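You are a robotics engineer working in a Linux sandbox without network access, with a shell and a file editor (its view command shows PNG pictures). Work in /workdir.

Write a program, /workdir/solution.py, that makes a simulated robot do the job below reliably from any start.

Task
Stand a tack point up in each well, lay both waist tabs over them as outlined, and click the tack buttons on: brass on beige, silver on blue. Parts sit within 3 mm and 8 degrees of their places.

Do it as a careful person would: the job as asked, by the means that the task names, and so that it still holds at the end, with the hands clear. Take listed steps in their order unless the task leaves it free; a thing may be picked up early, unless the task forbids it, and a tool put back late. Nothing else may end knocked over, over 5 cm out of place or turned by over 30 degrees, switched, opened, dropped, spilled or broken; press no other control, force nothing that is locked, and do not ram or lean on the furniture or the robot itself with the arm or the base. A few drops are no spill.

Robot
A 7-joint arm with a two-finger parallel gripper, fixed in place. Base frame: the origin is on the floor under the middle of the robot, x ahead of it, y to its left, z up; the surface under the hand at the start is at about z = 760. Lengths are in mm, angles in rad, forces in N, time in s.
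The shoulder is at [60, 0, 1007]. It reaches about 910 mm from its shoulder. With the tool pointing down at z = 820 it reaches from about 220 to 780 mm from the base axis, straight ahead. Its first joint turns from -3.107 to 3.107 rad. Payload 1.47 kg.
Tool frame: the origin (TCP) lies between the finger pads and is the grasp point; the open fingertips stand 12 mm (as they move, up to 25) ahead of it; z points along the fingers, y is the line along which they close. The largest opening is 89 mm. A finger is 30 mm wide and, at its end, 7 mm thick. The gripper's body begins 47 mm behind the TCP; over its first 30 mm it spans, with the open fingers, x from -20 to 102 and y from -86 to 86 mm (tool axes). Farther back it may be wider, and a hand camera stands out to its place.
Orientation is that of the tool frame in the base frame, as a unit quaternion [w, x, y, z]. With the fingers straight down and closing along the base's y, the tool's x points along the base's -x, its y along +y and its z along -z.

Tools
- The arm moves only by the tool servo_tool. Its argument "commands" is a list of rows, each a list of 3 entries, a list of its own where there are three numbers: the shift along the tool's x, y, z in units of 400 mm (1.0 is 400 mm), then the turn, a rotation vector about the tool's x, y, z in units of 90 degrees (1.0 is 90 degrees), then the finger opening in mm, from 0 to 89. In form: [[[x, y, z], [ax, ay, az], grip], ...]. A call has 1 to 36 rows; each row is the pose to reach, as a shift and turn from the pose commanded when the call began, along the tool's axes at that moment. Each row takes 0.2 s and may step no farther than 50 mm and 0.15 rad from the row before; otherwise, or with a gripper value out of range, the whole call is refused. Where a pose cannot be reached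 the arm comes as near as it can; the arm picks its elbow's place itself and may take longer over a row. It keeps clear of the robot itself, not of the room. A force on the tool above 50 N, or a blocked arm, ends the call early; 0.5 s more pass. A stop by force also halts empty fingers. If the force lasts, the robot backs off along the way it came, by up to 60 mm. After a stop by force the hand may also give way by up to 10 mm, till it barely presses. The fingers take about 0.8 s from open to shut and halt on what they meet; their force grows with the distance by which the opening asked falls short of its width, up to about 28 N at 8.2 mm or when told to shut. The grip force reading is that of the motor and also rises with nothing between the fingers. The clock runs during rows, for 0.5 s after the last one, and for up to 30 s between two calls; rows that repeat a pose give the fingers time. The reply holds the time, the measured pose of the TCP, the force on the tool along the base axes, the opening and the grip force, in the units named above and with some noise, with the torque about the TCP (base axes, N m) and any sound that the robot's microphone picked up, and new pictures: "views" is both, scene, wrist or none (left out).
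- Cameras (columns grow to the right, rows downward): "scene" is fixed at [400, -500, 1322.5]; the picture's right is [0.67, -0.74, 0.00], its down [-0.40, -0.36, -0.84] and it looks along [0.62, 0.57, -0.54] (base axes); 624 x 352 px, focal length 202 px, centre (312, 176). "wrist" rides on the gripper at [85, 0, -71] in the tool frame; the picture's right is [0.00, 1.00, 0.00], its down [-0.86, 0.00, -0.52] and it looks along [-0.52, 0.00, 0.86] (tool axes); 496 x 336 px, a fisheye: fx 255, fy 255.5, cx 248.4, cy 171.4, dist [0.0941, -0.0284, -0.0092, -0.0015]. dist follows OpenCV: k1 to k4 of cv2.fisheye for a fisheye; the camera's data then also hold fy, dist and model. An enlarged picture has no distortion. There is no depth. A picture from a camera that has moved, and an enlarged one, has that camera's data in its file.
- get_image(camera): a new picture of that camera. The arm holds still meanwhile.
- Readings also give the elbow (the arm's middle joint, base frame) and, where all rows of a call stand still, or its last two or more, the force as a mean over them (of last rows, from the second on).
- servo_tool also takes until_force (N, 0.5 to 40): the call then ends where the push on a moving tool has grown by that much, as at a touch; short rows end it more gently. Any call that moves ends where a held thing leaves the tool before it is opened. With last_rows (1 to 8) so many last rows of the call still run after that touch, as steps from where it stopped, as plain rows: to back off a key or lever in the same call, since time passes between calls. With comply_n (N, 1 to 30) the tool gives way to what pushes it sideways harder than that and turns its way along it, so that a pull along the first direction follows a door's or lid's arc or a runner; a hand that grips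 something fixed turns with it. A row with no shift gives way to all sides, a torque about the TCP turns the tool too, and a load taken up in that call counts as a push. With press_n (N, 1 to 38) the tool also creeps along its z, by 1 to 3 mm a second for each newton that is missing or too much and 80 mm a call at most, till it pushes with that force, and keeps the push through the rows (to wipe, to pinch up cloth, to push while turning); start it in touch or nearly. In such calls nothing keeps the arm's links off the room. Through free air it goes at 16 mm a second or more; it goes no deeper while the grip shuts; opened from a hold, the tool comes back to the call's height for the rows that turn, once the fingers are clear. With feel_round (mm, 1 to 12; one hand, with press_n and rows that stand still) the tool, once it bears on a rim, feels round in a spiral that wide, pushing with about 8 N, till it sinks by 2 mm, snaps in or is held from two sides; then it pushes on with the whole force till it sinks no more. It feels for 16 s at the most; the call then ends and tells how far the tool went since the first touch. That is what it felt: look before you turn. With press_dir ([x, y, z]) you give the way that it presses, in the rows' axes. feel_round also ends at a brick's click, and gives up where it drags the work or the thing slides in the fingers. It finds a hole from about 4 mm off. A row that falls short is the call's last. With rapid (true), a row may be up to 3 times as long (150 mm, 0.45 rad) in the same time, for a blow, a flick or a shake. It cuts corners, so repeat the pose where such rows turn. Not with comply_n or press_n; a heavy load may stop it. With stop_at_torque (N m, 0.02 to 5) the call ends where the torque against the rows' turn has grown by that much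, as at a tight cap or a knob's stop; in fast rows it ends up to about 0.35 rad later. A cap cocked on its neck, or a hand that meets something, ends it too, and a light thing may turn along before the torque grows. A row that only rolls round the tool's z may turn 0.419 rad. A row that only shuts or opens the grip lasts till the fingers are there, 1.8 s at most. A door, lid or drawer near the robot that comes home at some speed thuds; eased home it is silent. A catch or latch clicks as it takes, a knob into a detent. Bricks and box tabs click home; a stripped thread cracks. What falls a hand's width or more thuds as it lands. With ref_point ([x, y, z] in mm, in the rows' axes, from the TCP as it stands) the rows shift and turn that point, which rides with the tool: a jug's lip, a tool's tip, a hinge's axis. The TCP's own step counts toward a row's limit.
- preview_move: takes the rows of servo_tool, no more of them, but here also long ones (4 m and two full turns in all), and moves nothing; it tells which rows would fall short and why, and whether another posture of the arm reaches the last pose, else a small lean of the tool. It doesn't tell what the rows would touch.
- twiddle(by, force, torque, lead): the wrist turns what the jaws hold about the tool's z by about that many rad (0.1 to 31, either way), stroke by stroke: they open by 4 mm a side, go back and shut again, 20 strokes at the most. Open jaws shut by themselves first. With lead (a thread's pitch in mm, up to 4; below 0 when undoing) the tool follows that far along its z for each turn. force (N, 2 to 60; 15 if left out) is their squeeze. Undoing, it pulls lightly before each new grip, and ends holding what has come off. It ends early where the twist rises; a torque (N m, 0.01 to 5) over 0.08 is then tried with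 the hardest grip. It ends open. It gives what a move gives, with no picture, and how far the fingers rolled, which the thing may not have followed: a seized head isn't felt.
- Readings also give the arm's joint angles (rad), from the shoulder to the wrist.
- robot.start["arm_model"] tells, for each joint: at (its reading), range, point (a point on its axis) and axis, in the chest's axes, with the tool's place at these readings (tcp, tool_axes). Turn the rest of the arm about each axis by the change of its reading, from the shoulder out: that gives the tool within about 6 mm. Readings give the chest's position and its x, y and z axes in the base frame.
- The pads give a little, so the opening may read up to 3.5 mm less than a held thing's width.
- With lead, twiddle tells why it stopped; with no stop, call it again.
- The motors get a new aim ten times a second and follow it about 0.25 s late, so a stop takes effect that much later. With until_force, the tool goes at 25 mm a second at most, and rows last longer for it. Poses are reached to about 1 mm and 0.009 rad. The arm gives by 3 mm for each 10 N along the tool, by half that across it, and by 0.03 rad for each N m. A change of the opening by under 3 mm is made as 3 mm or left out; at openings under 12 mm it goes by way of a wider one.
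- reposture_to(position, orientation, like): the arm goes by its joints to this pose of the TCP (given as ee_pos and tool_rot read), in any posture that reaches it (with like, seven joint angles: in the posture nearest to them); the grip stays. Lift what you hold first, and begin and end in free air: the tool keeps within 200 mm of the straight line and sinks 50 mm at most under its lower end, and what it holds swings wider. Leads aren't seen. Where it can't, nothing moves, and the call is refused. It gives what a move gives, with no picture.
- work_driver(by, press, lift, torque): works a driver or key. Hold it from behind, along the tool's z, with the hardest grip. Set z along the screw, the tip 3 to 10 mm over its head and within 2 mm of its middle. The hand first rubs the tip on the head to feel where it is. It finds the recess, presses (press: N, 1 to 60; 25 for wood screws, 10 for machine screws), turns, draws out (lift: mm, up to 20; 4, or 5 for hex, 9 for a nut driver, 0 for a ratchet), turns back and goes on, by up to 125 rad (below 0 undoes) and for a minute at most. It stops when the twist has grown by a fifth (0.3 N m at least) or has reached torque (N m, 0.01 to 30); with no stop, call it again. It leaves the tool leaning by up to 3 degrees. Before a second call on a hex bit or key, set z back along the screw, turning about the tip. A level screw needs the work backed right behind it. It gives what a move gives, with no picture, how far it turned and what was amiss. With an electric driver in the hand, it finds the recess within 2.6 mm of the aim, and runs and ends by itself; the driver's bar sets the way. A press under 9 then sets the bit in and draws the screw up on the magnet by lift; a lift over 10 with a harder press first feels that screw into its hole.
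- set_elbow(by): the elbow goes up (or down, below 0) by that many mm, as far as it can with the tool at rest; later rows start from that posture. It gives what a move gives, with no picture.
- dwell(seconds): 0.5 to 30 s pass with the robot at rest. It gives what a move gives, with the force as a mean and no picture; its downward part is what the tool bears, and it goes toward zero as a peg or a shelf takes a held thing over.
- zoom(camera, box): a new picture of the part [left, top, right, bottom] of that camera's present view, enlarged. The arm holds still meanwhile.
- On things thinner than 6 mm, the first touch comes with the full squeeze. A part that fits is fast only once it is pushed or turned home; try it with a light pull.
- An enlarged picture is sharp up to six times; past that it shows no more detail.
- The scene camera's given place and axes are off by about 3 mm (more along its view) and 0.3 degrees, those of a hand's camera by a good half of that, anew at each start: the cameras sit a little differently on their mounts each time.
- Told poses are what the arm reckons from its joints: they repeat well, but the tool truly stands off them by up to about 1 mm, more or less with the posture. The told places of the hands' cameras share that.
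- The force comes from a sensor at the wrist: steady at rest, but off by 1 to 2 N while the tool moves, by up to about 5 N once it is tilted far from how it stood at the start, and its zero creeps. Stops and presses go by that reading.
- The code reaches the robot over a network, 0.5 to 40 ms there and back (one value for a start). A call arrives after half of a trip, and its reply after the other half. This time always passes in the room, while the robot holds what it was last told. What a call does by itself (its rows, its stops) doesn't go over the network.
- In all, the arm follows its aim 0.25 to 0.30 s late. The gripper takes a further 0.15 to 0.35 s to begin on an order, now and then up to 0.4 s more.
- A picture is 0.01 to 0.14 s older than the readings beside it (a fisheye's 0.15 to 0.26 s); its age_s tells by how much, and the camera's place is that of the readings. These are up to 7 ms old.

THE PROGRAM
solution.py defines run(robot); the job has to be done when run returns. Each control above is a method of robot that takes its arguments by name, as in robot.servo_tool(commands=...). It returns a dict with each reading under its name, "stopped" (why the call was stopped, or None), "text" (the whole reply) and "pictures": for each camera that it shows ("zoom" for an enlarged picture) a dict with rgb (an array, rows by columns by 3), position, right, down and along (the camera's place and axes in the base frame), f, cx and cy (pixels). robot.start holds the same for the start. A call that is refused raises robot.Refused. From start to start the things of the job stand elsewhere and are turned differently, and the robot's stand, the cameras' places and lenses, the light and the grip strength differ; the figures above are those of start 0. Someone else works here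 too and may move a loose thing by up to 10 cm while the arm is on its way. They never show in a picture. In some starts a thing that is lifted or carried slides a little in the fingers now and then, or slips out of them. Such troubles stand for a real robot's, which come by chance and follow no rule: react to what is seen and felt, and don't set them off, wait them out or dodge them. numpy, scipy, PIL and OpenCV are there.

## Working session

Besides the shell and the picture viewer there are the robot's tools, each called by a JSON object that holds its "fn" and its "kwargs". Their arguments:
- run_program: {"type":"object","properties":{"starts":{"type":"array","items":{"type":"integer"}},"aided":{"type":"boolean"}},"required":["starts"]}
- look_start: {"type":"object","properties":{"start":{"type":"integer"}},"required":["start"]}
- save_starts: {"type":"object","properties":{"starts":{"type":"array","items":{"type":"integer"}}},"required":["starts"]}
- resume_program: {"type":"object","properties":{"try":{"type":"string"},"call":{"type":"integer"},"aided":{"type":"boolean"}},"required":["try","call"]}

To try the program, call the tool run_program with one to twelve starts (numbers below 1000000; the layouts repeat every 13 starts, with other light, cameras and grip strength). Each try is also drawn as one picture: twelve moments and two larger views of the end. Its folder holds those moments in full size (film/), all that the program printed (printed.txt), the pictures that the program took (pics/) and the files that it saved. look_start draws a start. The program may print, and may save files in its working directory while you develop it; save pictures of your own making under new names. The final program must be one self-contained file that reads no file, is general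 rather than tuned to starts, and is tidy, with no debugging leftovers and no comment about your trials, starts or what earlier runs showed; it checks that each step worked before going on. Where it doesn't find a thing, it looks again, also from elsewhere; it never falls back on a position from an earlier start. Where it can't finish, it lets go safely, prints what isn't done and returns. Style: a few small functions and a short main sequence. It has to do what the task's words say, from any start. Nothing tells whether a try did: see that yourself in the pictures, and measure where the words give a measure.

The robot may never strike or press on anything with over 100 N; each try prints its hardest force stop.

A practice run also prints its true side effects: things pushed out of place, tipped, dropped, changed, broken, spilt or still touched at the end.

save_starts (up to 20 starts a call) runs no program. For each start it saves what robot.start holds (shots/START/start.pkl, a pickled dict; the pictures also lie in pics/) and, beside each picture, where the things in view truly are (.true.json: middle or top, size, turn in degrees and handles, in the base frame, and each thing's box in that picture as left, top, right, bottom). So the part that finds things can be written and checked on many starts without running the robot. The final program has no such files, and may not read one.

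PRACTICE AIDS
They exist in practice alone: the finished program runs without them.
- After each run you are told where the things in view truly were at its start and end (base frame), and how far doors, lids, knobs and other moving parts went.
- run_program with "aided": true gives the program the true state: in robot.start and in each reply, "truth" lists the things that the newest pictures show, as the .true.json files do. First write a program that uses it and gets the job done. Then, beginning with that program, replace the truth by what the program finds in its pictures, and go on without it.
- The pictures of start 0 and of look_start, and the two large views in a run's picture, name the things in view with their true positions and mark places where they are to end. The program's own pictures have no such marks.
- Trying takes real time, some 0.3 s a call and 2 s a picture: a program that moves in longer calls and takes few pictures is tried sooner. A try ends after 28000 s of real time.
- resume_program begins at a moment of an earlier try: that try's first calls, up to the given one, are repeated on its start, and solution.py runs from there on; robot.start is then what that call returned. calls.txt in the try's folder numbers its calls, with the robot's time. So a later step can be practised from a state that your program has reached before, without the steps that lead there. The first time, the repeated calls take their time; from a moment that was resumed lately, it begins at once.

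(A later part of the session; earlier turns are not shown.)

```bash
cd /workdir && ls && wc -l src/*.py && cat build.sh && cat src/a_head.py src/b_geom.py src/c_models.py
```

```text
__pycache__
ba.py
base.py
build.sh
cal.pkl
det.pkl
dev.py
exp1.py
exp10.py
exp11.py
exp12.py
exp2.py
exp3.py
exp4.py
exp5.py
exp6.py
exp7.py
exp8.py
exp9.py
id.pkl
mont.py
pics
runs
shots
show.sh
show_truth.py
solution.py
src
src_v1
start0
stats.py
summ.sh
t_cal.py
t_clut.py
t_det.py
t_det2.py
t_det3.py
t_geo.py
t_id.py
t_id2.py
t_k.py
t_lay.py
t_pin.py
t_plan.py
t_prof.py
t_s37.py
t_seat.py
t_st.py
t_sv2.py
t_sv3.py
t_sv4.py
t_sv5.py
t_sv6.py
t_sv7.py
t_well.py
v
vis.py
xcommon.py
   23 src/a_head.py
   45 src/b_geom.py
   83 src/c_models.py
  121 src/d_fit.py
   67 src/e_parts.py
  123 src/f_arm.py
   65 src/g_jig.py
  144 src/h_bench.py
  117 src/i_plan.py
  136 src/j_handle.py
  199 src/k_steps.py
   23 src/z_main.py
 1146 total
#!/bin/sh
# build.sh dev [exp.py] -> solution.py with logging (exp.py replaces run);  build.sh -> final, log lines stripped
cd /workdir
if [ "$1" = dev ]; then shift; cat src/*.py xcommon.py "$@" > solution.py
else cat src/*.py | grep -v -E '^\s*(log\(|spy\(robot\))' > solution.py; fi
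python3 -m py_compile solution.py && wc -l solution.py
"""Sets jeans buttons: tacks into the jig's wells, waist tabs over them, buttons clicked on top.

Everything is found in the hand camera's pictures by fitting edge models of the things.
Lengths are in mm, angles in rad, places in the base frame.
"""
from collections import namedtuple
from itertools import islice, product

import cv2
import numpy as np
from scipy import ndimage
from scipy.optimize import least_squares
from scipy.spatial.transform import Rotation

UP = np.array([0.0, 0.0, 1.0])
TABLE = 760.0       # nominal level of the table
HIGH = 1130.0       # a level of the TCP above all the furniture
CARRY = TABLE + 70  # the level of the fingertips on their way over the table
JIG_HEIGHT, WELL_DEPTH = 13.0, 3.0
TAB_WIDTH, TAB_HEIGHT = 36.0, 4.0
WELLS = (-52.0, -12.0, 42.0)                # along the jig, and along a tab
ROWS = {"beige": -34.0, "blue": 34.0}       # across the jig
TAB_COLOURS = {"beige": (0.22, 0.32), "blue": (-0.45, -0.32)}   # redness, yellowness

# ---------------------------------------------------------------- geometry

def unit(v):
    return v / (np.linalg.norm(v, axis=-1, keepdims=True) + 1e-12)


def heading(angle):
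    return np.array([np.cos(angle), np.sin(angle), 0.0])


def bearing(v):
    return np.arctan2(v[1], v[0])


def wrap(angle):
    return (angle + np.pi) % (2 * np.pi) - np.pi


def any_within(places, point, radius):
    """Whether one of the places is that near to the point, seen from above."""
    return any(np.linalg.norm((place - point)[:2]) < radius for place in places)


def turn(vector):
    return cv2.Rodrigues(np.array(vector, float))[0]


def project(pic, points):
    """Pixel places of points in a pinhole or fisheye picture."""
    d = points - pic["position"]
    x, y, z = d @ pic["right"], d @ pic["down"], d @ pic["along"]
    if "dist" in pic:
        r = np.hypot(x, y) + 1e-9
        angle = np.arctan2(r, z)
        gain = angle * np.polyval([*pic["dist"][::-1], 1], angle ** 2) / r
    else:
        gain = 1 / np.maximum(z, 1e-3)
    return np.stack([pic["cx"] + pic["f"] * x * gain, pic["cy"] + pic.get("fy", pic["f"]) * y * gain], -1)


def onto_level(eye, points, z):
    """Where the rays from the eye through the points meet the level z."""
    return eye + (points - eye) * (z - eye[2]) / (points[..., 2:] - eye[2])


# ---------------------------------------------------------------- edge models
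# A model maps a pose and the camera's place to edge points, their tangents and which are seen.

def polygon(corners, step):
    corners = np.c_[corners, np.zeros(len(corners))]
    points, tangents = [], []
    for a, b in zip(corners, np.roll(corners, -1, 0)):
        length = np.linalg.norm(b - a)
        along = np.linspace(2, length - 2, int(length / step))
        points += [a + s * unit(b - a) for s in along]
        tangents += [unit(b - a)] * len(along)
    return np.array(points), np.array(tangents)


def circle(x, y, radius, count):
    a = np.arange(count) * 2 * np.pi / count
    radial = np.c_[np.cos(a), np.sin(a), 0 * a]
    return [x, y, 0] + radius * radial, np.cross(UP, radial)


def arrow(back, shoulder, tip, half, y=0.0):
    return polygon(np.array([[back, -half], [shoulder, -half], [tip, 0], [shoulder, half], [back, half]]) + [0, y], 3.0)


class Flat:
    """Edges in one plane. Pose: place, heading, and lean about the base's x and y."""

    def __init__(self, *pieces):
        self.points, self.tangents = (np.vstack(p) for p in zip(*pieces))

    @staticmethod
    def axes(pose):
        return turn([pose[4], pose[5], 0]) @ turn(pose[3] * UP)

    def at(self, pose):
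        return pose[:3] + self.points @ self.axes(pose).T

    def __call__(self, pose, eye, cull=True):
        return self.at(pose), self.tangents @ self.axes(pose).T, np.ones(len(self.points), bool)


class Turned:
    """A body of revolution, given by (height, radius) of its outline and of further rings on its faces.

    Pose: the middle, then the rotation that takes its axis from upright.
    Only edges that stand more than front ahead of the axis, toward the camera, count as seen."""

    def __init__(self, profile, rings, front=-np.inf):
        self.height, self.radius, self.front = profile[-1][0], max(r for _, r in profile), front
        self.profile = np.array(profile) - [self.height / 2, 0]
        pieces = [circle(0, 0, r, int(14 + 4 * r)) for _, r in rings]
        self.points = np.vstack([p + (h - self.height / 2) * UP for (p, _), (h, _) in zip(pieces, rings)])
        self.tangents = np.vstack([t for _, t in pieces])
        walls = [(np.arange(a[0] + 0.5, b[0], 0.8), a[1]) for a, b in zip(self.profile, self.profile[1:]) if a[1] == b[1]]
        self.walls = np.array([(h, side * r) for hs, r in walls for h in hs for side in (-1, 1)])

    def rise(self, tilt):
        """How far the middle is above the lowest point."""
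        return (self.profile @ [-np.cos(tilt), np.sin(tilt)]).max()

    def __call__(self, pose, eye, cull=True):
        R = turn([pose[3], pose[4], 0])
        sight = unit((eye - pose[:3]) @ R)
        side = unit(np.cross(UP, sight + 1e-6))
        points = np.vstack([self.points, self.walls[:, :1] * UP + self.walls[:, 1:] * side])
        tangents = np.vstack([self.tangents, np.tile(UP, (len(self.walls), 1))])
        seen = None
        if cull:
            ray = points[:, None] + np.arange(0.6, 20, 0.7)[:, None] * sight
            bound = np.interp(ray[..., 2], *self.profile.T, left=0, right=0)
            seen = ~(np.hypot(ray[..., 0], ray[..., 1]) < bound - 0.15).any(1)
            seen &= (np.linalg.norm(np.cross(tangents, sight), axis=1) > 0.35) & (points @ np.cross(side, UP) > self.front)
        return pose[:3] + points @ R.T, tangents @ R.T, seen


JIG = Flat(*[arrow(-77.5 - d, 59.07 + 0.39 * d, 81.38 + 1.48 * d, 20.51 + d, y) for y in (-34, 34) for d in (-1.15, 1.15)])
TAB = Flat(arrow(-75, 57, 78, 18), *[circle(x, 0, 2.85, 16) for x in (-52, -12, 42)])
TACK_SHAPE = [(0, 6.4), (0.4, 7), (1.75, 7), (2.5, 6.2), (2.51, 2), (13, 2), (15, 0.5)], [(0.3, 6.9), (1.75, 7), (2.5, 6.2), (13, 2)]
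TACK = Turned(*TACK_SHAPE)
HELD_TACK = Turned(*TACK_SHAPE, front=2.5)               # the rim that shows beside the fingers
POINT = Turned([(0, 2), (6, 2), (8, 0.5)], [(6, 2)])     # what stands out of a tab
BUTTON = Turned([(0, 6.05), (3.4, 6.05), (4.5, 9.45), (10, 9.45), (11, 8.55)], [(0, 3.4), (0, 6.05), (4.5, 9.45), (10, 9.45), (11, 8.55), (11, 7.35)])
```

```bash
cd /workdir && cat src/d_fit.py src/e_parts.py src/f_arm.py
```

```text
# ---------------------------------------------------------------- fitting models to pictures

DARK = 14.0
TONES = np.array([[1 / 3, 2, 0], [1 / 3, -2, 1], [1 / 3, 0, -1]], np.float32)


def tones(rgb):
    """Brightness, redness and yellowness on a log scale; shadows change the last two little."""
    return np.log(rgb + DARK) @ TONES


def plan(pic, centre, half, step):
    """Tones of the picture laid onto the level of centre (rows along y), and where they are valid."""
    s = np.arange(-round(half / step), round(half / step) + 1) * step
    x, y = np.meshgrid(s, s)
    uv = project(pic, centre + np.dstack([x, y, 0 * x])).astype(np.float32)
    shrink = step * pic["f"] / np.linalg.norm(centre - pic["position"])
    rgb = cv2.GaussianBlur(pic["rgb"].astype(np.float32), (0, 0), max(0.4 * shrink, 0.3))
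    valid = ((uv > 1) & (uv < np.array(rgb.shape[1::-1]) - 2)).all(-1)
    return tones(cv2.remap(rgb, uv, None, cv2.INTER_LINEAR, borderMode=cv2.BORDER_REPLICATE)), valid


def edge_field(tone, valid, blur=1.0):
    """Direction of the edges as a doubled angle, with a length near 1 where they are clear."""
    gx, gy = (ndimage.gaussian_filter(tone, (blur, blur, 0), order=o) for o in ((0, 1, 0), (1, 0, 0)))
    z = ((gx + 1j * gy) ** 2).sum(-1) / ((gx ** 2 + gy ** 2).sum(-1) + (0.03 / blur) ** 2) * valid
    return np.dstack([z.real, z.imag]).astype(np.float32)


def stencil(model, pose, eye, step, size):
    """The model's edges as they would lie in a plan on the pose's level; all directions count about alike."""
    points, tangents, seen = model(pose, eye)
    at = onto_level(eye, points[seen], pose[2])
    along = onto_level(eye, points[seen] + 0.1 * tangents[seen], pose[2]) - at
    angle = 2 * np.arctan2(along[:, 1], along[:, 0])
    col, row = (np.round((at - pose[:3])[:, :2] / step).astype(int).clip(-size, size) + size).T
    weight = 1 / (0.02 + np.exp(2 * np.cos(angle - angle[:, None]) - 2).mean(1))
    image = np.zeros((2 * size + 1, 2 * size + 1, 2), np.float32)
    np.add.at(image, (row, col), -(weight * [np.cos(angle), np.sin(angle)]).T / weight.sum())
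    return image


def score_maps(model, pics, centre, attitudes, span, step, heights=(0.0,)):
    """For each attitude and height: (the pose at centre, a plan of how well the model matches all pictures)."""
    size = int(np.linalg.norm(model.points, axis=1).max() * (1.5 if isinstance(model, Turned) else 1.1) / step)
    fields = [edge_field(*plan(pic, centre, (round(span / step) + size) * step, step)) for pic in pics]
    for attitude in attitudes:
        pose = np.r_[centre, attitude]
        maps = [cv2.matchTemplate(field, stencil(model, pose, pic["position"], step, size), cv2.TM_CCORR)
                for pic, field in zip(pics, fields)]
        for dz in heights:
            shifts = [(onto_level(pic["position"], centre + dz * UP, centre[2]) - centre)[:2] / step for pic in pics]
            moved = [cv2.warpAffine(m, np.c_[np.eye(2), -shift], m.shape[::-1]) for m, shift in zip(maps, shifts)]
            yield np.r_[centre + dz * UP, attitude], np.mean(moved, axis=0)


def search(model, pics, centre, attitudes, span, step, heights=(0.0,)):
    """The best match (score, pose) for each attitude and height within span of centre, best first."""
    found = []
    for pose, scores in score_maps(model, pics, centre, attitudes, span, step, heights):
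        _, score, _, cell = cv2.minMaxLoc(scores)
        pose[:2] += (np.array(cell) - len(scores) // 2) * step
        found.append((score, pose))
    return sorted(found, key=lambda f: -f[0])


def peaks(model, pic, centre, attitudes, span, step, least):
    """All separate matches (score, pose) in a picture that score more than least."""
    best = which = 0
    for number, (_, scores) in enumerate(score_maps(model, [pic], centre, attitudes, span, step)):
        which, best = np.where(scores > best, number, which), np.maximum(best, scores)
    cells = np.argwhere((best == ndimage.maximum_filter(best, int(15 / step))) & (best > least))
    return [(best[row, col], np.r_[centre + np.r_[np.array([col, row]) - len(best) // 2, 0] * step, attitudes[which[row, col]]])
            for row, col in cells]


def nearest_edges(model, pose, pic, reach):
    """For each visible model point the edge near it: (point numbers, pixel, normal in mm a pixel, weight)."""
    points, tangents, seen = model(pose, pic["position"])
    uv = project(pic, points)
    along = unit(project(pic, points + 0.1 * tangents) - uv)
    scale = pic["f"] / np.mean((points - pic["position"]) @ pic["along"])
    index = np.flatnonzero(seen & (uv > 4).all(1) & (uv < np.array(pic["rgb"].shape[1::-1]) - 5).all(1))
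    uv, normal = uv[index], along[index] @ [[0, 1], [-1, 0]]
    blur = max(0.8, 0.12 * scale)
    s = np.arange(-reach * scale - 3 * blur, reach * scale + 3 * blur, 0.25)
    at = (uv[:, None] + s[:, None] * normal[:, None]).astype(np.float32)
    if len(index) == 0:
        return index, uv, normal, np.zeros(0)
    rgb = cv2.remap(cv2.GaussianBlur(pic["rgb"].astype(np.float32), (0, 0), 0.6 * blur), at, None, cv2.INTER_LINEAR)
    change = ndimage.gaussian_filter1d(rgb, 3 * blur, axis=1, order=1) / (ndimage.gaussian_filter1d(rgb, 24 * blur, axis=1) + DARK)
    slope = np.linalg.norm(change @ TONES, axis=2) * 4 * blur
    peaks = slope * (slope == ndimage.maximum_filter1d(slope, 3, axis=1))
    strength = peaks / (peaks + 0.06) * np.exp(-0.5 * (s / (0.6 * reach * scale)) ** 2)
    best = strength.argmax(1)
    return index, uv + s[best, None] * normal, normal / scale, strength.max(1)


def misfit(model, pose, pic, edges):
    index, uv, normal, weight = edges
    return ((project(pic, model(pose, pic["position"], False)[0][index]) - uv) * normal).sum(1) * weight


def refine(model, pose, pics, reaches, free=None):
    """Pulls the model onto the pictures' edges. Returns (how well they agree, 0 to 1; pose)."""
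    free = np.arange(len(pose)) if free is None else np.array(free)
    scale = np.r_[1, 1, 1, np.full(len(pose) - 3, 1 / np.abs(model.points).max())][free]
    for reach in reaches:
        edges = [nearest_edges(model, pose, pic, reach) for pic in pics]

        def moved(change):
            return pose + np.bincount(free, change * scale, len(pose))

        def errors(change):
            return np.concatenate([misfit(model, moved(change), p, e) for p, e in zip(pics, edges)] + [0.03 * change])

        pose = moved(least_squares(errors, np.zeros(len(free)), loss="cauchy", f_scale=0.25 * reach, max_nfev=6).x)
    weights = np.concatenate([nearest_edges(model, pose, pic, reaches[-1])[3] for pic in pics])
    return weights.sum() / max(len(weights), 30), pose


# ---------------------------------------------------------------- telling parts in pictures

Kind = namedtuple("Kind", "name model colour")
COPPER = Kind("tack", TACK, (1.15, 0.6))
BRASS = Kind("brass button", BUTTON, (0.72, 1.2))
SILVER = Kind("silver button", BUTTON, (0.14, 0.09))
Part = namedtuple("Part", "kind pose")


def leanings(model, count):
    """Rotations that spread a part's axis evenly, count steps to half a turn. A tack can't stand on its point."""
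    return [tilt * heading(a)[:2] for tilt in np.linspace(0, np.pi, count + 1) if model is BUTTON or tilt < 2.2
            for a in np.linspace(0, 2 * np.pi, max(1, round(2 * count * np.sin(tilt))), endpoint=False)]


def axis_of(pose):
    return turn([pose[3], pose[4], 0])[:, 2]


def colour_at(pic, point, half):
    """Redness and yellowness round a point."""
    return np.median(plan(pic, point, half, half / 8)[0], axis=(0, 1))[1:]


def sightings(pic, centre, span):
    """Places in the picture that may hold a part, as (promise, kind, place)."""
    found = []
    for model in (TACK, BUTTON):
        for score, pose in peaks(model, pic, centre, leanings(model, 9), span, 0.7, 0.42):
            colour = colour_at(pic, pose[:3], 0.65 * model.radius)
            found += [(score - min(0.3 * np.linalg.norm(colour - kind.colour), 0.2), kind, pose[:3])
                      for kind in (COPPER, BRASS, SILVER) if kind.model is model]
    return found


def tilt_of(pose):
    return np.arccos(np.clip(axis_of(pose)[2], -1, 1))


def foot_of(model, pose):
    """The level of a part's lowest point."""
    return pose[2] - model.rise(tilt_of(pose))


def fit_part(model, pics, point, span):
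    """The model's best pose near the point in two or more pictures: (score, pose). Upright is preferred."""
    found = search(model, pics, point, leanings(model, 12), span, 0.5, np.arange(TABLE + 2, TABLE + 32, 1.25) - point[2])
    guesses = list(islice((pose for _, pose in found if foot_of(model, pose) > TABLE - 2.5), 300))
    upright = [pose for pose in guesses if not pose[3:].any()]
    others = [pose for pose in guesses if axis_of(pose) @ axis_of(guesses[0]) < 0.85]
    poses = [refine(model, pose, pics, (1, 0.7, 0.4, 0.4))[1] for pose in guesses[:2] + upright[:1] + others[:1]]
    scores = [search(model, pics, pose[:3], [pose[3:]], 0.25, 0.25)[0][0] + 0.03 * (tilt_of(pose) < 0.1) for pose in poses]
    return max(scores), poses[np.argmax(scores)]


def identify(pics, point, span):
    """The part that the views show near the point, or None."""
    (tack, tack_pose), (button, pose) = (fit_part(model, pics, point, span) for model in (TACK, BUTTON))
    if tack > button:
        redness = max(colour_at(pic, tack_pose[:3], 4)[0] for pic in pics)
        score, part = tack - 0.1 * (redness < 0.5), Part(COPPER, tack_pose)
    else:
        yellowness = np.median([colour_at(pic, pose[:3], 6)[1] for pic in pics])
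        score, part = button, Part(BRASS if yellowness > 0.65 else SILVER, pose)
    log("identify", tack, button, part.kind.name, part.pose[:3], np.degrees(tilt_of(part.pose)), np.median([colour_at(pic, part.pose[:3], 4) for pic in pics], axis=0), truth(part.pose[:3]))
    return part if score > 0.45 and foot_of(part.kind.model, part.pose) > TABLE - 4 else None

# ---------------------------------------------------------------- the arm and its camera

SHOULDER = np.array([60.0, 0.0, 1007.0])
STRAIGHT_DOWN = 0.54  # the pitch at which the camera looks straight down


def attitude(yaw, pitch=0.0):
    """Tool axes with the camera looking toward yaw. At pitch 0 the fingers point straight down."""
    c, s = np.cos(yaw), np.sin(yaw)
    return np.array([[-c, -s, 0], [-s, c, 0], [0, 0, -1.0]]) @ turn([0, pitch, 0])


def levelled(R):
    """The attitude next to R with the fingers straight down."""
    return attitude(bearing(R[:, 1]) - np.pi / 2)


def roll(p, R):
    """About what the last joint reads at this pose."""
    return wrap(bearing(p - SHOULDER) - bearing(R[:, 1]) - np.pi / 2)


def reachable(p, R, margin=0.0):
    wrist = p - 247 * R[:, 2] - SHOULDER
    along = wrist @ R[:, 2]
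    stretch = np.hypot(along, np.sqrt(wrist @ wrist - along ** 2) - 76)
    return stretch < 640 - margin and np.hypot(*wrist[:2]) > 170 and abs(roll(p, R)) < 2.75


def fingertips(opening):
    """How far the fingertips stand ahead of the TCP."""
    return np.sqrt(55 ** 2 - (opening / 2 - 9) ** 2) - 30


class Arm:
    def __init__(self, robot):
        self.robot, self.grip, self.clicks, self.pops = robot, 89.0, 0, 0
        self.note(robot.start)
        pic = robot.start["pictures"]["wrist"]
        self.lens = {key: pic[key] for key in ("f", "fy", "cx", "cy", "dist")}
        self.camera_axes = self.R.T @ np.c_[pic["right"], pic["down"], pic["along"]]
        self.mount = self.told_mount = np.r_[(pic["position"] - self.p) @ self.R @ self.camera_axes, 0, 0, 0]

    def note(self, reply, aim=None):
        """Takes in a reply; aim is the pose that was commanded, kept as long as the tool is really there."""
        self.reply = reply
        heard = " ".join(line for line in reply["text"].splitlines() if line.startswith("heard"))
        self.clicks += "snap" in heard or "click" in heard
        self.pops += "pop" in heard
        self.p = np.array(reply["ee_pos"], float)
        self.R = Rotation.from_quat(np.roll(reply["tool_rot"], -1)).as_matrix()
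        self.arrived = aim is not None and not reply["stopped"] and np.linalg.norm(aim[0] - self.p) < 3 and np.abs(aim[1] - self.R).max() < 0.025
        self.aim = aim if self.arrived else (self.p, self.R)
        return self.arrived

    def move(self, p=None, R=None, grip=None, step=40.0, hold=2, **options):
        """Goes straight to a pose and tells whether it got there."""
        here, axes = self.aim
        p, R = here if p is None else p, axes if R is None else R
        self.grip = self.grip if grip is None else float(grip)
        shift, swing = (p - here) @ axes, Rotation.from_matrix(axes.T @ R).as_rotvec()
        count = int(np.clip(np.ceil(max(np.linalg.norm(shift) / step, np.linalg.norm(swing) / 0.12)), 1, 36 - hold))
        shares = np.minimum(np.arange(1, count + hold + 1) / count, 1)
        rows = [[list(s * shift / 400), list(s * swing / (np.pi / 2)), self.grip] for s in shares]
        return self.note(self.robot.servo_tool(commands=rows, **options), (p, R))

    def rise(self, level, step=40.0):
        """Goes straight up to the level, if it is lower."""
        if self.p[2] < level - 1:
            self.move(np.r_[self.aim[0][:2], level], step=step)

    def travel(self, p, R):
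        """Goes through free air to a pose, ending with the elbow up. Where there is no way, it tries from higher up."""
        like = [bearing(p - SHOULDER), 0.4, 0.0, 1.7, 0.0, 1.2, roll(p, R)]
        quaternion = np.roll(Rotation.from_matrix(R).as_quat(), 1)
        for level in (CARRY, CARRY + 180):
            self.rise(level)
            try:
                stopped = self.robot.reposture_to(position=list(p), orientation=list(quaternion), like=like)["stopped"]
            except self.robot.Refused:
                continue
            return self.note(self.robot.dwell(seconds=1.0), None if stopped else (p, R))
        return False

    def face(self, point, distance, pitch=STRAIGHT_DOWN, swing=0.0, tip=0.0):
        """Aims the camera at the point from that distance. It looks toward the base, or is swung from there
        about the vertical, or tipped to one side; the pitch gives way where the arm wouldn't reach."""
        inward = bearing(SHOULDER - point)
        self.rise(CARRY + 70)
        for change in sorted(np.arange(-0.5, 0.85, 0.1), key=abs):
            R = turn(tip * heading(inward)) @ attitude(inward + swing, pitch + change)
            p = point - R @ self.camera_axes @ (self.mount[:3] + distance * UP)
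            if pitch + change > -0.01 and reachable(p, R) and self.travel(p, R):
                return True
        return False

    def look(self, points, margin):
        """An enlarged picture of one or more points and a margin round them."""
        camera = mounted(dict(self.lens, tcp=self.p, told=self.R @ self.camera_axes), self.mount)
        points = np.atleast_2d(points)
        uv = project(camera, points)
        u, v = (uv.min(0) + uv.max(0)) / 2
        size = max(np.ptp(uv, axis=0).max() / 2 + margin * camera["f"] / np.linalg.norm(points.mean(0) - camera["position"]), 42)
        u, v = np.clip(u, size, 496 - size), np.clip(v, min(size, 168), max(336 - size, 168))
        box = np.clip([u - size, v - size, u + size, v + size], 0, [496, 336, 496, 336])
        return self.picture(self.robot.zoom(camera="wrist", box=[int(b) for b in box]), "zoom")

    def glance(self):
        """The camera's whole view."""
        return self.picture(self.robot.get_image(camera="wrist"), "wrist")

    def picture(self, reply, name):
        pic = reply["pictures"][name]
        told = np.c_[pic["right"], pic["down"], pic["along"]]
        self.seen = mounted(dict(pic, tcp=pic["position"] - told @ self.told_mount[:3], told=told), self.mount)
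        return self.seen


def mounted(pic, mount):
    """The picture's camera data for a camera that sits on the hand as mount says (place, turn)."""
    A = pic["told"] @ turn(mount[3:])
    return dict(pic, position=pic["tcp"] + A @ mount[:3], right=A[:, 0], down=A[:, 1], along=A[:, 2])
```

```bash
cd /workdir && cat src/g_jig.py src/h_bench.py
```

```text
# ---------------------------------------------------------------- the jig

class Unfinished(Exception):
    """The job can't be carried on."""


def match_flat(model, pic, centre, yaws, span, step):
    """The best match (score, pose) of a level model."""
    return search(model, [pic], centre, [(yaw, 0, 0) for yaw in yaws], span, step)[0]


def spot_jig(arm):
    """Looks round from high up for the jig's outlines."""
    arm.rise(HIGH)
    start = bearing(arm.p)
    for swing in (0.3, -0.3, 0.9, -0.9, 1.5, -1.5, 0.0, 0.6):
        point = 580 * heading(start + swing) + (TABLE + JIG_HEIGHT) * UP
        if arm.face(point, 480):
            score, pose = match_flat(JIG, arm.glance(), point, np.arange(0, 2 * np.pi, 0.05), 300, 1.6)
            if score > 0.78:
                return pose
    raise Unfinished("the jig was not found")


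def fit_jig(pic, pose):
    """The jig's pose near the given one, in an uncalibrated picture."""
    _, pose = match_flat(JIG, pic, pose[:3], pose[3] + np.linspace(-0.05, 0.05, 9), 10, 0.6)
    return refine(JIG, pose, [pic], (2, 1.5, 1, 0.6, 0.6))


def calibrate(arm):
    """Finds the jig, and the camera's true place on the hand from views of it and a touch."""
    for _ in range(3):
        pose = spot_jig(arm)
        pics = [arm.look(JIG.at(pose), 20) for swing, pitch, distance in ((0, 0.5, 330), (2.1, 0, 220), (0, 0, 200), (-2.1, 0, 220))
                if arm.face(pose[:3], distance, pitch, swing)]
        fits = [fit_jig(pic, pose) for pic in pics]
        if len(fits) < 3 or min(quality for quality, _ in fits) < 0.5:
            continue
        edges = [nearest_edges(JIG, fit, pic, 0.6) for (_, fit), pic in zip(fits, pics)]

        def errors(x, top=None):
            seen = [misfit(JIG, np.r_[x[6:], 0, 0], mounted(pic, x[:6]), e) for pic, e in zip(pics, edges)]
            return np.concatenate(seen + [(x[:6] - arm.told_mount) / np.repeat([4, 0.01], 3), [0 if top is None else 10 * (x[8] - top)]])

        result = least_squares(errors, np.r_[arm.mount, fits[0][1][:4]], x_scale="jac")
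        top = touch(arm, result.x[6:9]) if result.fun.std() < 0.3 else None
        if top is not None:
            result = least_squares(errors, result.x, x_scale="jac", args=(top,))
            log('cal', result.x[:3] - arm.told_mount[:3], np.degrees(result.x[3:6]), result.x[6:], result.fun.std(), top)
            arm.mount = result.x[:6]
            return np.r_[result.x[6:], 0, 0]
    raise Unfinished("the views of the jig do not agree")


def touch(arm, point):
    """The level at which the shut fingers feel a surface near the point, or None."""
    p = point + fingertips(0) * UP
    arm.move(grip=0)
    arm.travel(p + 50 * UP, attitude(bearing(SHOULDER - p)))
    arm.move(p + 6 * UP, until_force=3)
    level = None if arm.move(p - 5 * UP, step=0.7, until_force=2) else arm.p[2] - fingertips(0)
    arm.move(p + 50 * UP, grip=89)
    return level if level is not None and abs(level - point[2]) < 3 else None

# ---------------------------------------------------------------- finding things on the table

class Bench:
    """What is known of the work place."""

    def __init__(self, arm):
        self.arm, self.jig = arm, None
        self.sightings, self.surveys = [], 0  # where loose parts may lie
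        self.refuted, self.misses = [], []    # places that held no part; places and attitudes of failed grasps
        self.hold = None                      # on the thing in the fingers
        self.between_pads = 0.0               # the tool's y at which the camera sees a held tack
        self.clicked = {}                     # for each button that is on, how many pops had been heard by then

    def at(self, x, y, z=0.0):
        """A point given in the jig's axes."""
        return self.jig[:3] + turn(self.jig[3] * UP) @ [x, y, z]

    def distance(self, points):
        """How far points are from the jig's middle, seen from above."""
        return np.linalg.norm((points - self.jig[:3])[..., :2], axis=-1)

    def wells(self):
        return [self.at(x, y) for x, y in product(WELLS, ROWS.values())]

    def missed_at(self, place):
        """The attitudes of the grasps that failed there."""
        return [R for spot, R in self.misses if any_within([spot], place, 10)]


def jig_stayed(bench):
    """Fits the jig in the present view and tells whether it is still there. If not, it is found anew."""
    arm, known = bench.arm, bench.jig
    pic = arm.look(JIG.at(known), 12)
    score, pose = match_flat(JIG, pic, known[:3], known[3] + np.linspace(-0.04, 0.04, 7), 9, 0.6)
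    quality, pose = refine(JIG, pose, [pic], (1, 0.6, 0.6), free=[0, 1, 3])
    log("jig", round(score, 2), round(quality, 2), pose[:2] - known[:2], np.degrees(pose[3] - known[3]).round(2))
    log("jigpic", keep(known))
    stayed = score > 0.3 and np.linalg.norm(pose[:2] - known[:2]) < 4 and abs(pose[3] - known[3]) < 0.04
    if not stayed:
        arm.face(known[:3], 400, pitch=0.3)
        score, pose = match_flat(JIG, arm.look(known[:3], 220), known[:3], known[3] + np.arange(-1, 1, 0.04), 130, 1.3)
        log("jig anew", score, pose)
        pose = pose if score > 0.55 else spot_jig(arm)
        pose = fit_jig(arm.look(JIG.at(pose), 20), pose)[1]
    bench.jig = np.r_[pose[:2], known[2], pose[3], 0, 0]
    return stayed


def survey(bench):
    """Scans the table round the jig for parts, each time from a little elsewhere."""
    arm = bench.arm
    outward = heading(bearing(bench.jig[:3] - SHOULDER))
    along = np.cross(UP, outward)
    middle = np.r_[bench.jig[:2], TABLE + 7] + 25 * (bench.surveys % 3) * heading(2.4 * bench.surveys)
    bench.sightings, bench.surveys = [], bench.surveys + 1
    arm.move(grip=89)
    arm.face(middle, 480)
    for i, j in ((-1, 0), (-1, -1), (1, -1), (1, 0), (1, 1), (-1, 1)):
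        centre = middle + 120 * i * outward + 240 * j * along
        if arm.face(centre, 480, pitch=0.4):
            bench.sightings += sightings(arm.look(centre, 175), centre, 180)
    log("survey", len(bench.sightings))


def views(bench, point, half):
    """Pictures of the point from up to three sides, the last from above. The hand keeps to the jig's side."""
    arm = bench.arm
    distance = 240 if bench.distance(point) < 130 else 350
    side = np.copysign(1, np.cross(point - SHOULDER, point - bench.jig[:3])[2])
    slant = 0.5 if np.linalg.norm((point - SHOULDER)[:2]) > 580 else -0.5
    arm.move(grip=89)
    return [arm.look(point, half) for pitch, tip in ((slant, 0), (0, -0.55 * side), (0, 0))
            if arm.face(point, distance, STRAIGHT_DOWN + pitch, tip=tip)]


def examine(bench, point):
    """The part that lies at the point or else near it, or None. What is already set in other wells doesn't count."""
    pics = views(bench, point, 45)
    part = (identify(pics, point, 12) or identify(pics, point, 28)) if len(pics) > 1 else None
    others = [well for well in bench.wells() if not any_within([point], well, 0.01)]
    return None if part is None or (tilt_of(part.pose) < 0.3 and any_within(others, part.pose[:3], 4)) else part


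def find_part(bench, kind):
    """Examines the most promising places till one holds a part of this kind; surveys again where they don't."""
    for attempt in range(5):
        if attempt or not bench.sightings:
            survey(bench)
        if attempt == 3:
            bench.refuted = []
        for _ in range(4 + 4 * attempt):
            barred = bench.refuted + (bench.wells() if attempt < 2 else [])
            hopes = [s for s in bench.sightings if s[1] is kind and not any_within(barred, s[2], 9)]
            if not hopes:
                break
            promise, _, place = max(hopes, key=lambda s: s[0] - 0.04 * len(bench.missed_at(s[2])))
            log("try", kind.name, round(promise, 2), place[:2])
            part = examine(bench, place)
            bench.sightings = [s for s in bench.sightings if not any_within([place], s[2], 10)]
            if part is None:
                bench.refuted.append(place)
                if promise > 0.75 and attempt == 0:
                    break
            elif part.kind is kind:
                return part
            else:
                bench.sightings.append((1.0, part.kind, part.pose[:3]))
    raise Unfinished(f"no loose {kind.name} was found")


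def tab_shows(pic, name, point):
    """Whether the picture has this tab's colour round the point."""
    return np.linalg.norm(colour_at(pic, point, 10) - TAB_COLOURS[name]) < 0.3


def find_tab(bench, name):
    """The pose of the tab of this colour."""
    arm = bench.arm
    arm.move(grip=89)
    for shift in (0, 150, -150, 60, -60):
        centre = bench.jig[:3] + shift * heading(bearing(bench.jig[:3]) + np.pi / 2)
        if arm.face(centre, 480, pitch=0.4):
            pic = arm.glance()
            found = peaks(TAB, pic, centre, [(yaw, 0, 0) for yaw in np.arange(0, 2 * np.pi, 0.05)], 330, 1.4, 0.45)
            found = [f for f in found if tab_shows(pic, name, f[1][:3])]
            log("tabs", name, *[(f[0], f[1][:2], colour_at(pic, f[1][:3], 10)) for f in found])
            for _, guess in sorted(found, key=lambda f: -f[0])[:2]:
                pose = examine_tab(bench, guess)
                if pose is not None:
                    return pose
    raise Unfinished(f"the {name} tab was not found")


def examine_tab(bench, guess):
    """The exact pose of a tab that lies about as guessed, or None."""
    pics = views(bench, guess[:3], 100)
    if len(pics) < 2:
        return None
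    attitudes = [(guess[3] + yaw, 0, 0) for yaw in np.linspace(-0.06, 0.06, 9)]
    score, pose = search(TAB, pics, guess[:3], attitudes, 10, 0.8, np.arange(TABLE + 3, TABLE + 32, 1.5) - guess[2])[0]
    quality, pose = refine(TAB, pose, pics, (3, 2, 1.5, 1, 0.6))
    log("tab", round(score, 2), round(quality, 2), pose[:3], np.degrees(pose[3:]), truth(pose[:3]))
    return pose if quality > 0.5 else None
```

```bash
cd /workdir && cat src/i_plan.py src/j_handle.py
```

```text
# ---------------------------------------------------------------- choosing how to take a part

Grip = namedtuple("Grip", "height width depth")  # above the part's middle; between the pads; inside the fingertips
CAP, PIN, HEAD = Grip(1.75, 18.9, 3.6), Grip(3.0, 4.0, 4.9), Grip(-6.4, 14.0, 3.5)
Grasp = namedtuple("Grasp", "p R width upright_at final")  # the hand's pitch that makes the part upright; no regrasp follows
PITCHES = (-0.21, 1.19)  # beyond these the hand's body would come down on the table
TIPS = fingertips(18)


class Clutter:
    """The strong edges in a view from above. They stand for things that the hand should keep off."""

    def __init__(self, pic, centre, half):
        tone, valid = plan(pic, centre, half, 1.0)
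        slopes = [ndimage.gaussian_filter(tone, (1.3, 1.3, 0), order=order) for order in ((0, 1, 0), (1, 0, 0))]
        self.edges = np.where(valid, np.clip(np.linalg.norm(slopes, axis=(0, 3)) / 0.08 - 0.7, 0, 1), 1)
        x, y = np.meshgrid(*[np.arange(-half, half + 1.0)] * 2)
        self.points = centre + np.dstack([x, y, 0 * x])

    def at(self, points):
        return ndimage.map_coordinates(self.edges, (points - self.points[0, 0]).T[1::-1], order=0)


def opening_for(width):
    return max(width + 12, 18)


def hand_points(width):
    """Points on the fingers, open for a thing of that width, and on the rest of the hand, in the tool's axes."""
    across = np.outer((-1, 1), opening_for(width) / 2 + np.array([-4, -1, 2, 5, 8, 11])).ravel()
    fingers = product(np.linspace(-17, 17, 11), across, TIPS - np.array([0, 8, 20]))
    knuckles = product((-15, 0, 15), (-55, -45, -35, 35, 45, 55), (-5, -25))
    body = product((-20, 40, 102), (-86, -43, 0, 43, 86), (-47, -77))
    wrist = product((-50, 50), (-40, -20, 0, 20, 40), (-100, -130, -160, -200, -250))
    return np.array([*fingers, *knuckles, *body, *wrist])


def crowding(bench, clutter, points, place):
    """How badly the hand's points, at work on the place, come near things there or lean out toward the furniture."""
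    height = np.maximum(points[:, 2] - TABLE - 6, 0)
    near_things = clutter.at(points) @ (np.exp(-height / 10) + 0.15 * (height < 55)) / 35
    outward = bench.distance(points).max() - max(260, bench.distance(place) + 45)
    return near_things + (max(outward, 0) / 25) ** 2


def sag(R, opening):
    """How far the fingers' lowest corner is below the TCP."""
    return np.abs(R[2, :2]) @ [15, opening / 2 + 7] - TIPS * R[2, 2]


def attitudes_round(axis):
    """Attitudes of the hand that have this axis between the pads, each with the pitch that makes it upright."""
    level = unit(np.cross(axis, UP) + [0, 1e-6, 0])
    for spin, upright_at in product(np.arange(36) * np.pi / 18, np.arange(-36, 36) * np.pi / 36):
        y = turn(spin * axis) @ level
        R = np.c_[np.cross(axis, y), y, -axis] @ turn([0, upright_at, 0])
        if abs(y[2]) < 0.45 and PITCHES[0] <= np.arctan2(R[2, 0], -R[2, 2]) <= PITCHES[1]:
            yield R, upright_at


def grasps(part):
    """The ways to take a part, as (effort, grasp). The effort grows with the regrasps needed to get it upright."""
    model, middle, tilt = part.kind.model, part.pose[:3], tilt_of(part.pose)
    upright = tilt < 0.13
    axis = UP if upright else axis_of(part.pose)
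    grip = CAP if model is BUTTON else PIN if tilt < 1.2 else HEAD
    opening, centre = opening_for(grip.width), middle + grip.height * axis
    for (R, upright_at), x in product(attitudes_round(axis), (-11, 0, 11)):
        p = centre - R @ [x, 0, TIPS - grip.depth]
        p = p + max(foot_of(model, part.pose) + 0.8 - p[2] + sag(R, opening), 0) * UP
        on_pad = (centre - p) @ R
        if abs(on_pad[0]) > 13.5 or on_pad[2] > TIPS - 1.5 or (grip is PIN and upright_at and x * upright_at >= 0):
            continue
        release = np.clip(upright_at, *PITCHES)
        left, pitched = abs(upright_at - release), attitude(0, release)
        fall = sag(pitched, opening) + pitched[2] @ ((middle - p) @ R) - model.rise(left)
        final = upright and upright_at == 0
        regrasps = (not final) + (left > (0.6 if model is BUTTON else 0.95)) + (left > 1.8)
        lean = np.arccos(min(-R[2, 2], 1))
        off_pad = 0.4 * (x < 11) if grip is PIN else 0.015 * abs(x)
        yield (1.5 * regrasps + 1.2 * left + 0.5 * lean + 0.2 * abs(release) + 2 * abs(R[2, 1]) + 0.15 * max(fall, 0) + off_pad,
               Grasp(p, R, grip.width, upright_at, final))


def choose_grasp(bench, part):
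    """The best grasp that is unlike those that failed there. The camera has to be over the part."""
    place, tried = part.pose[:3], bench.missed_at(part.pose[:3])
    clutter = Clutter(bench.arm.look(place, 110), place, 110)
    clutter.edges[np.linalg.norm(clutter.points - place, axis=2) < part.kind.model.radius + 3.5] = 0
    options = [option for option in grasps(part) if reachable(option[1].p, option[1].R, 4)]
    if not options:
        raise Unfinished(f"a {part.kind.name} is out of reach")
    hand = hand_points(options[0][1].width)

    def cost(option):
        effort, grasp = option
        repeats = sum(np.exp(-2 * np.sum((grasp.R - R) ** 2)) for R in tried)
        effort += 2.5 * (grasp.R[2, 2] > -0.6 and bench.distance(place) > 170)
        return effort + crowding(bench, clutter, grasp.p + hand @ grasp.R.T, place) + 1.5 * repeats + 0.05 * abs(roll(grasp.p, grasp.R))

    grasp = min(options, key=cost)[1]
    log("grasp", cost(min(options, key=cost)), min(options, key=cost)[0], "pitch", np.degrees(np.arctan2(grasp.R[2, 0], -grasp.R[2, 2])), "alpha", np.degrees(grasp.upright_at), "roll", roll(grasp.p, grasp.R), (place - grasp.p) @ grasp.R)
    return grasp


def free_spot(bench):
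    """A bare place on the table beside the jig, and the clutter round it."""
    centre = np.r_[bench.jig[:2], TABLE]
    bench.arm.face(centre, 450)
    clutter = Clutter(bench.arm.look(centre, 220), centre, 200)
    room = ndimage.distance_transform_edt(clutter.edges < 0.6)
    gap = np.linalg.norm(np.maximum(np.abs((clutter.points - centre) @ turn(bench.jig[3] * UP))[..., :2] - [90, 64], 0), axis=2)
    remote = np.abs(np.linalg.norm((clutter.points - SHOULDER)[..., :2], axis=2) - 520)
    merit = np.minimum(np.minimum(room, gap), 45) - 0.05 * remote - 100 * (gap > room + 12)
    log("spot", clutter.points[np.unravel_index(merit.argmax(), merit.shape)], room[np.unravel_index(merit.argmax(), merit.shape)])
    return clutter.points[np.unravel_index(merit.argmax(), merit.shape)], clutter

# ---------------------------------------------------------------- handling

Hold = namedtuple("Hold", "width middle axes origin")  # of the held thing, in the tool's axes; the tool's pose as it took it


def carried(p, R):
    """The place over p at which the fingers clear all that lies on the table."""
    return np.r_[p[:2], CARRY + sag(R, 20)]


def near_jig(bench, p):
    """The first place on the way from p to the jig that is clear of the furniture and in easy reach."""
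    way = np.linspace(p, np.r_[bench.jig[:2], p[2]], 40)
    easy = (bench.distance(way) < 150) & (np.linalg.norm((way - SHOULDER)[:, :2], axis=1) < 695)
    return way[easy.argmax() if easy.any() else -1]


def approach(bench, p, R):
    """Comes to the pose from above. The hand travels upright, leans only near the jig, and feels its way from there."""
    arm, over = bench.arm, carried(p, R)
    return (arm.travel(near_jig(bench, over), levelled(R)) and (R[2, 2] < -0.999 or arm.move(R=R))
            and arm.move(over, R, until_force=8) and arm.move(p, until_force=6))


def withdraw(bench):
    """Goes up, and back toward the jig with the hand upright."""
    arm = bench.arm
    arm.rise(carried(*arm.aim)[2], step=15)
    arm.move(near_jig(bench, arm.aim[0]), levelled(arm.aim[1]))


def lower(arm, p, force, beyond=3.0):
    """Goes slowly down to p, and on beyond it, till something is touched. Tells how far above p the tool stays."""
    arm.move(p - beyond * UP, step=1.0, until_force=force)
    log("  lower", arm.p - p, (arm.reply["stopped"] or "")[:60])
    return arm.p[2] - p[2]


def thread(arm, p, catch, play, force):
    """Lowers to p. Where the held thing stays on an edge, catch higher, it tries by play to each side.
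    Tells how far above p the tool stays."""
    for side in ((0, 0), (1, 0), (-1, 0), (0, 1), (0, -1), (0, 0)):
        aim = p + play * arm.aim[1][:, :2] @ side + (catch + 6) * UP
        arm.rise(aim[2], step=5)
        if not arm.move(aim, until_force=6) or lower(arm, np.r_[aim[:2], p[2]], force) < catch / 2:
            break
    return arm.p[2] - p[2]


def holding(bench):
    """Whether the fingers are as far apart as the thing that they took is wide."""
    return bench.hold is not None and -2.5 < bench.arm.reply["opening"] - bench.hold.width < 2


def seize(bench, p, R, width, middle, axes, squeeze):
    """Goes down round a thing with this middle and these axes, and shuts the fingers unless something is in the way."""
    arm = bench.arm
    if arm.move(p + 12 * unit(UP - R[2, 1] * R[:, 1]), R, until_force=6) and lower(arm, p, 3, 0) < 2.6:
        if not arm.arrived:
            arm.move(arm.p + 0.7 * UP)
        bench.hold = Hold(width, (middle - arm.p) @ arm.R, arm.R.T @ axes, (arm.p, arm.R))
        arm.move(grip=squeeze)
        log("shut", arm.reply["opening"], arm.reply["force"])
        if not holding(bench):
            arm.move(grip=opening_for(width))


def let_go(bench):
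    bench.arm.move(grip=opening_for(bench.hold.width) + 2, hold=4)
    bench.hold = None
    withdraw(bench)


def put_back(bench):
    """Lays the held thing where it came from."""
    arm, (p, R) = bench.arm, bench.hold.origin
    log("put back", p)
    withdraw(bench)
    if holding(bench):
        approach(bench, p + 15 * UP, R)
        lower(arm, np.r_[arm.p[:2], p[2]], 3)
    let_go(bench)


def refind(arm, model, pose, span):
    """A part's match and pose in a close picture, given its level and lean."""
    pic = arm.look(pose[:3], 16 + span)
    _, pose = search(model, [pic], pose[:3], [pose[3:]], span, 0.3)[0]
    _, pose = refine(model, pose, [pic], (0.7, 0.4, 0.4), free=[0, 1])
    return search(model, [pic], pose[:3], [pose[3:]], 0.25, 0.25)[0][0], pose


def pick(bench, part, grasp):
    """Takes a part up, after a last close look at it. Tells whether it is in the fingers."""
    arm, bench.hold = bench.arm, None
    arm.move(grip=opening_for(grasp.width))
    if approach(bench, grasp.p + 28 * unit(UP - grasp.R[2, 1] * grasp.R[:, 1]), grasp.R):
        score, pose = refind(arm, part.kind.model, part.pose, 6)
        log("near", score, pose[:3] - part.pose[:3], truth(pose[:3]))
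        if score > 0.4:
            seize(bench, grasp.p + pose[:3] - part.pose[:3], grasp.R, grasp.width, pose[:3], turn([pose[3], pose[4], 0]), 0)
    withdraw(bench)
    log("picked", holding(bench), arm.reply["opening"])
    return holding(bench)


def set_down(bench, part, grasp, spot, clutter):
    """Puts the held part on the spot, as near to upright as the hand can pitch."""
    hand, pitch = hand_points(grasp.width), np.clip(grasp.upright_at, *PITCHES)
    middle = spot + part.kind.model.rise(abs(grasp.upright_at - pitch)) * UP
    poses = [(middle - R @ bench.hold.middle, R) for R in (attitude(yaw, pitch) for yaw in np.arange(36) * np.pi / 18)]
    poses.sort(key=lambda f: crowding(bench, clutter, f[0] + hand @ f[1].T, spot) + 0.2 * np.abs(f[1] - grasp.R).sum())
    for p, R in islice((pose for pose in poses if reachable(*pose)), 0, 18, 3):
        if approach(bench, p + 15 * UP, R) and lower(bench.arm, p, 2.5) < 8 or not holding(bench):
            log("set down", bench.arm.p - p, "roll", roll(p, R), bench.arm.reply["opening"], truth(middle))
            return let_go(bench)
        withdraw(bench)
    put_back(bench)


def fetch(bench, kind, part=None):
    """Ends with a part of this kind upright in the fingers. One that lies tilted or far off is first stood up nearby."""
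    for _ in range(16):
        part = part if part and part.kind is kind else find_part(bench, kind)
        grasp = choose_grasp(bench, part)
        spot, clutter = (None, None) if grasp.final else free_spot(bench)
        if not pick(bench, part, grasp):
            bench.misses.append((part.pose[:3], grasp.R))
            part = examine(bench, part.pose[:3]) if len(bench.missed_at(part.pose[:3])) % 3 else None
        elif grasp.final:
            return
        else:
            set_down(bench, part, grasp, spot, clutter)
            part = examine(bench, spot + 7 * UP)
    raise Unfinished(f"a {kind.name} could not be taken up")
```

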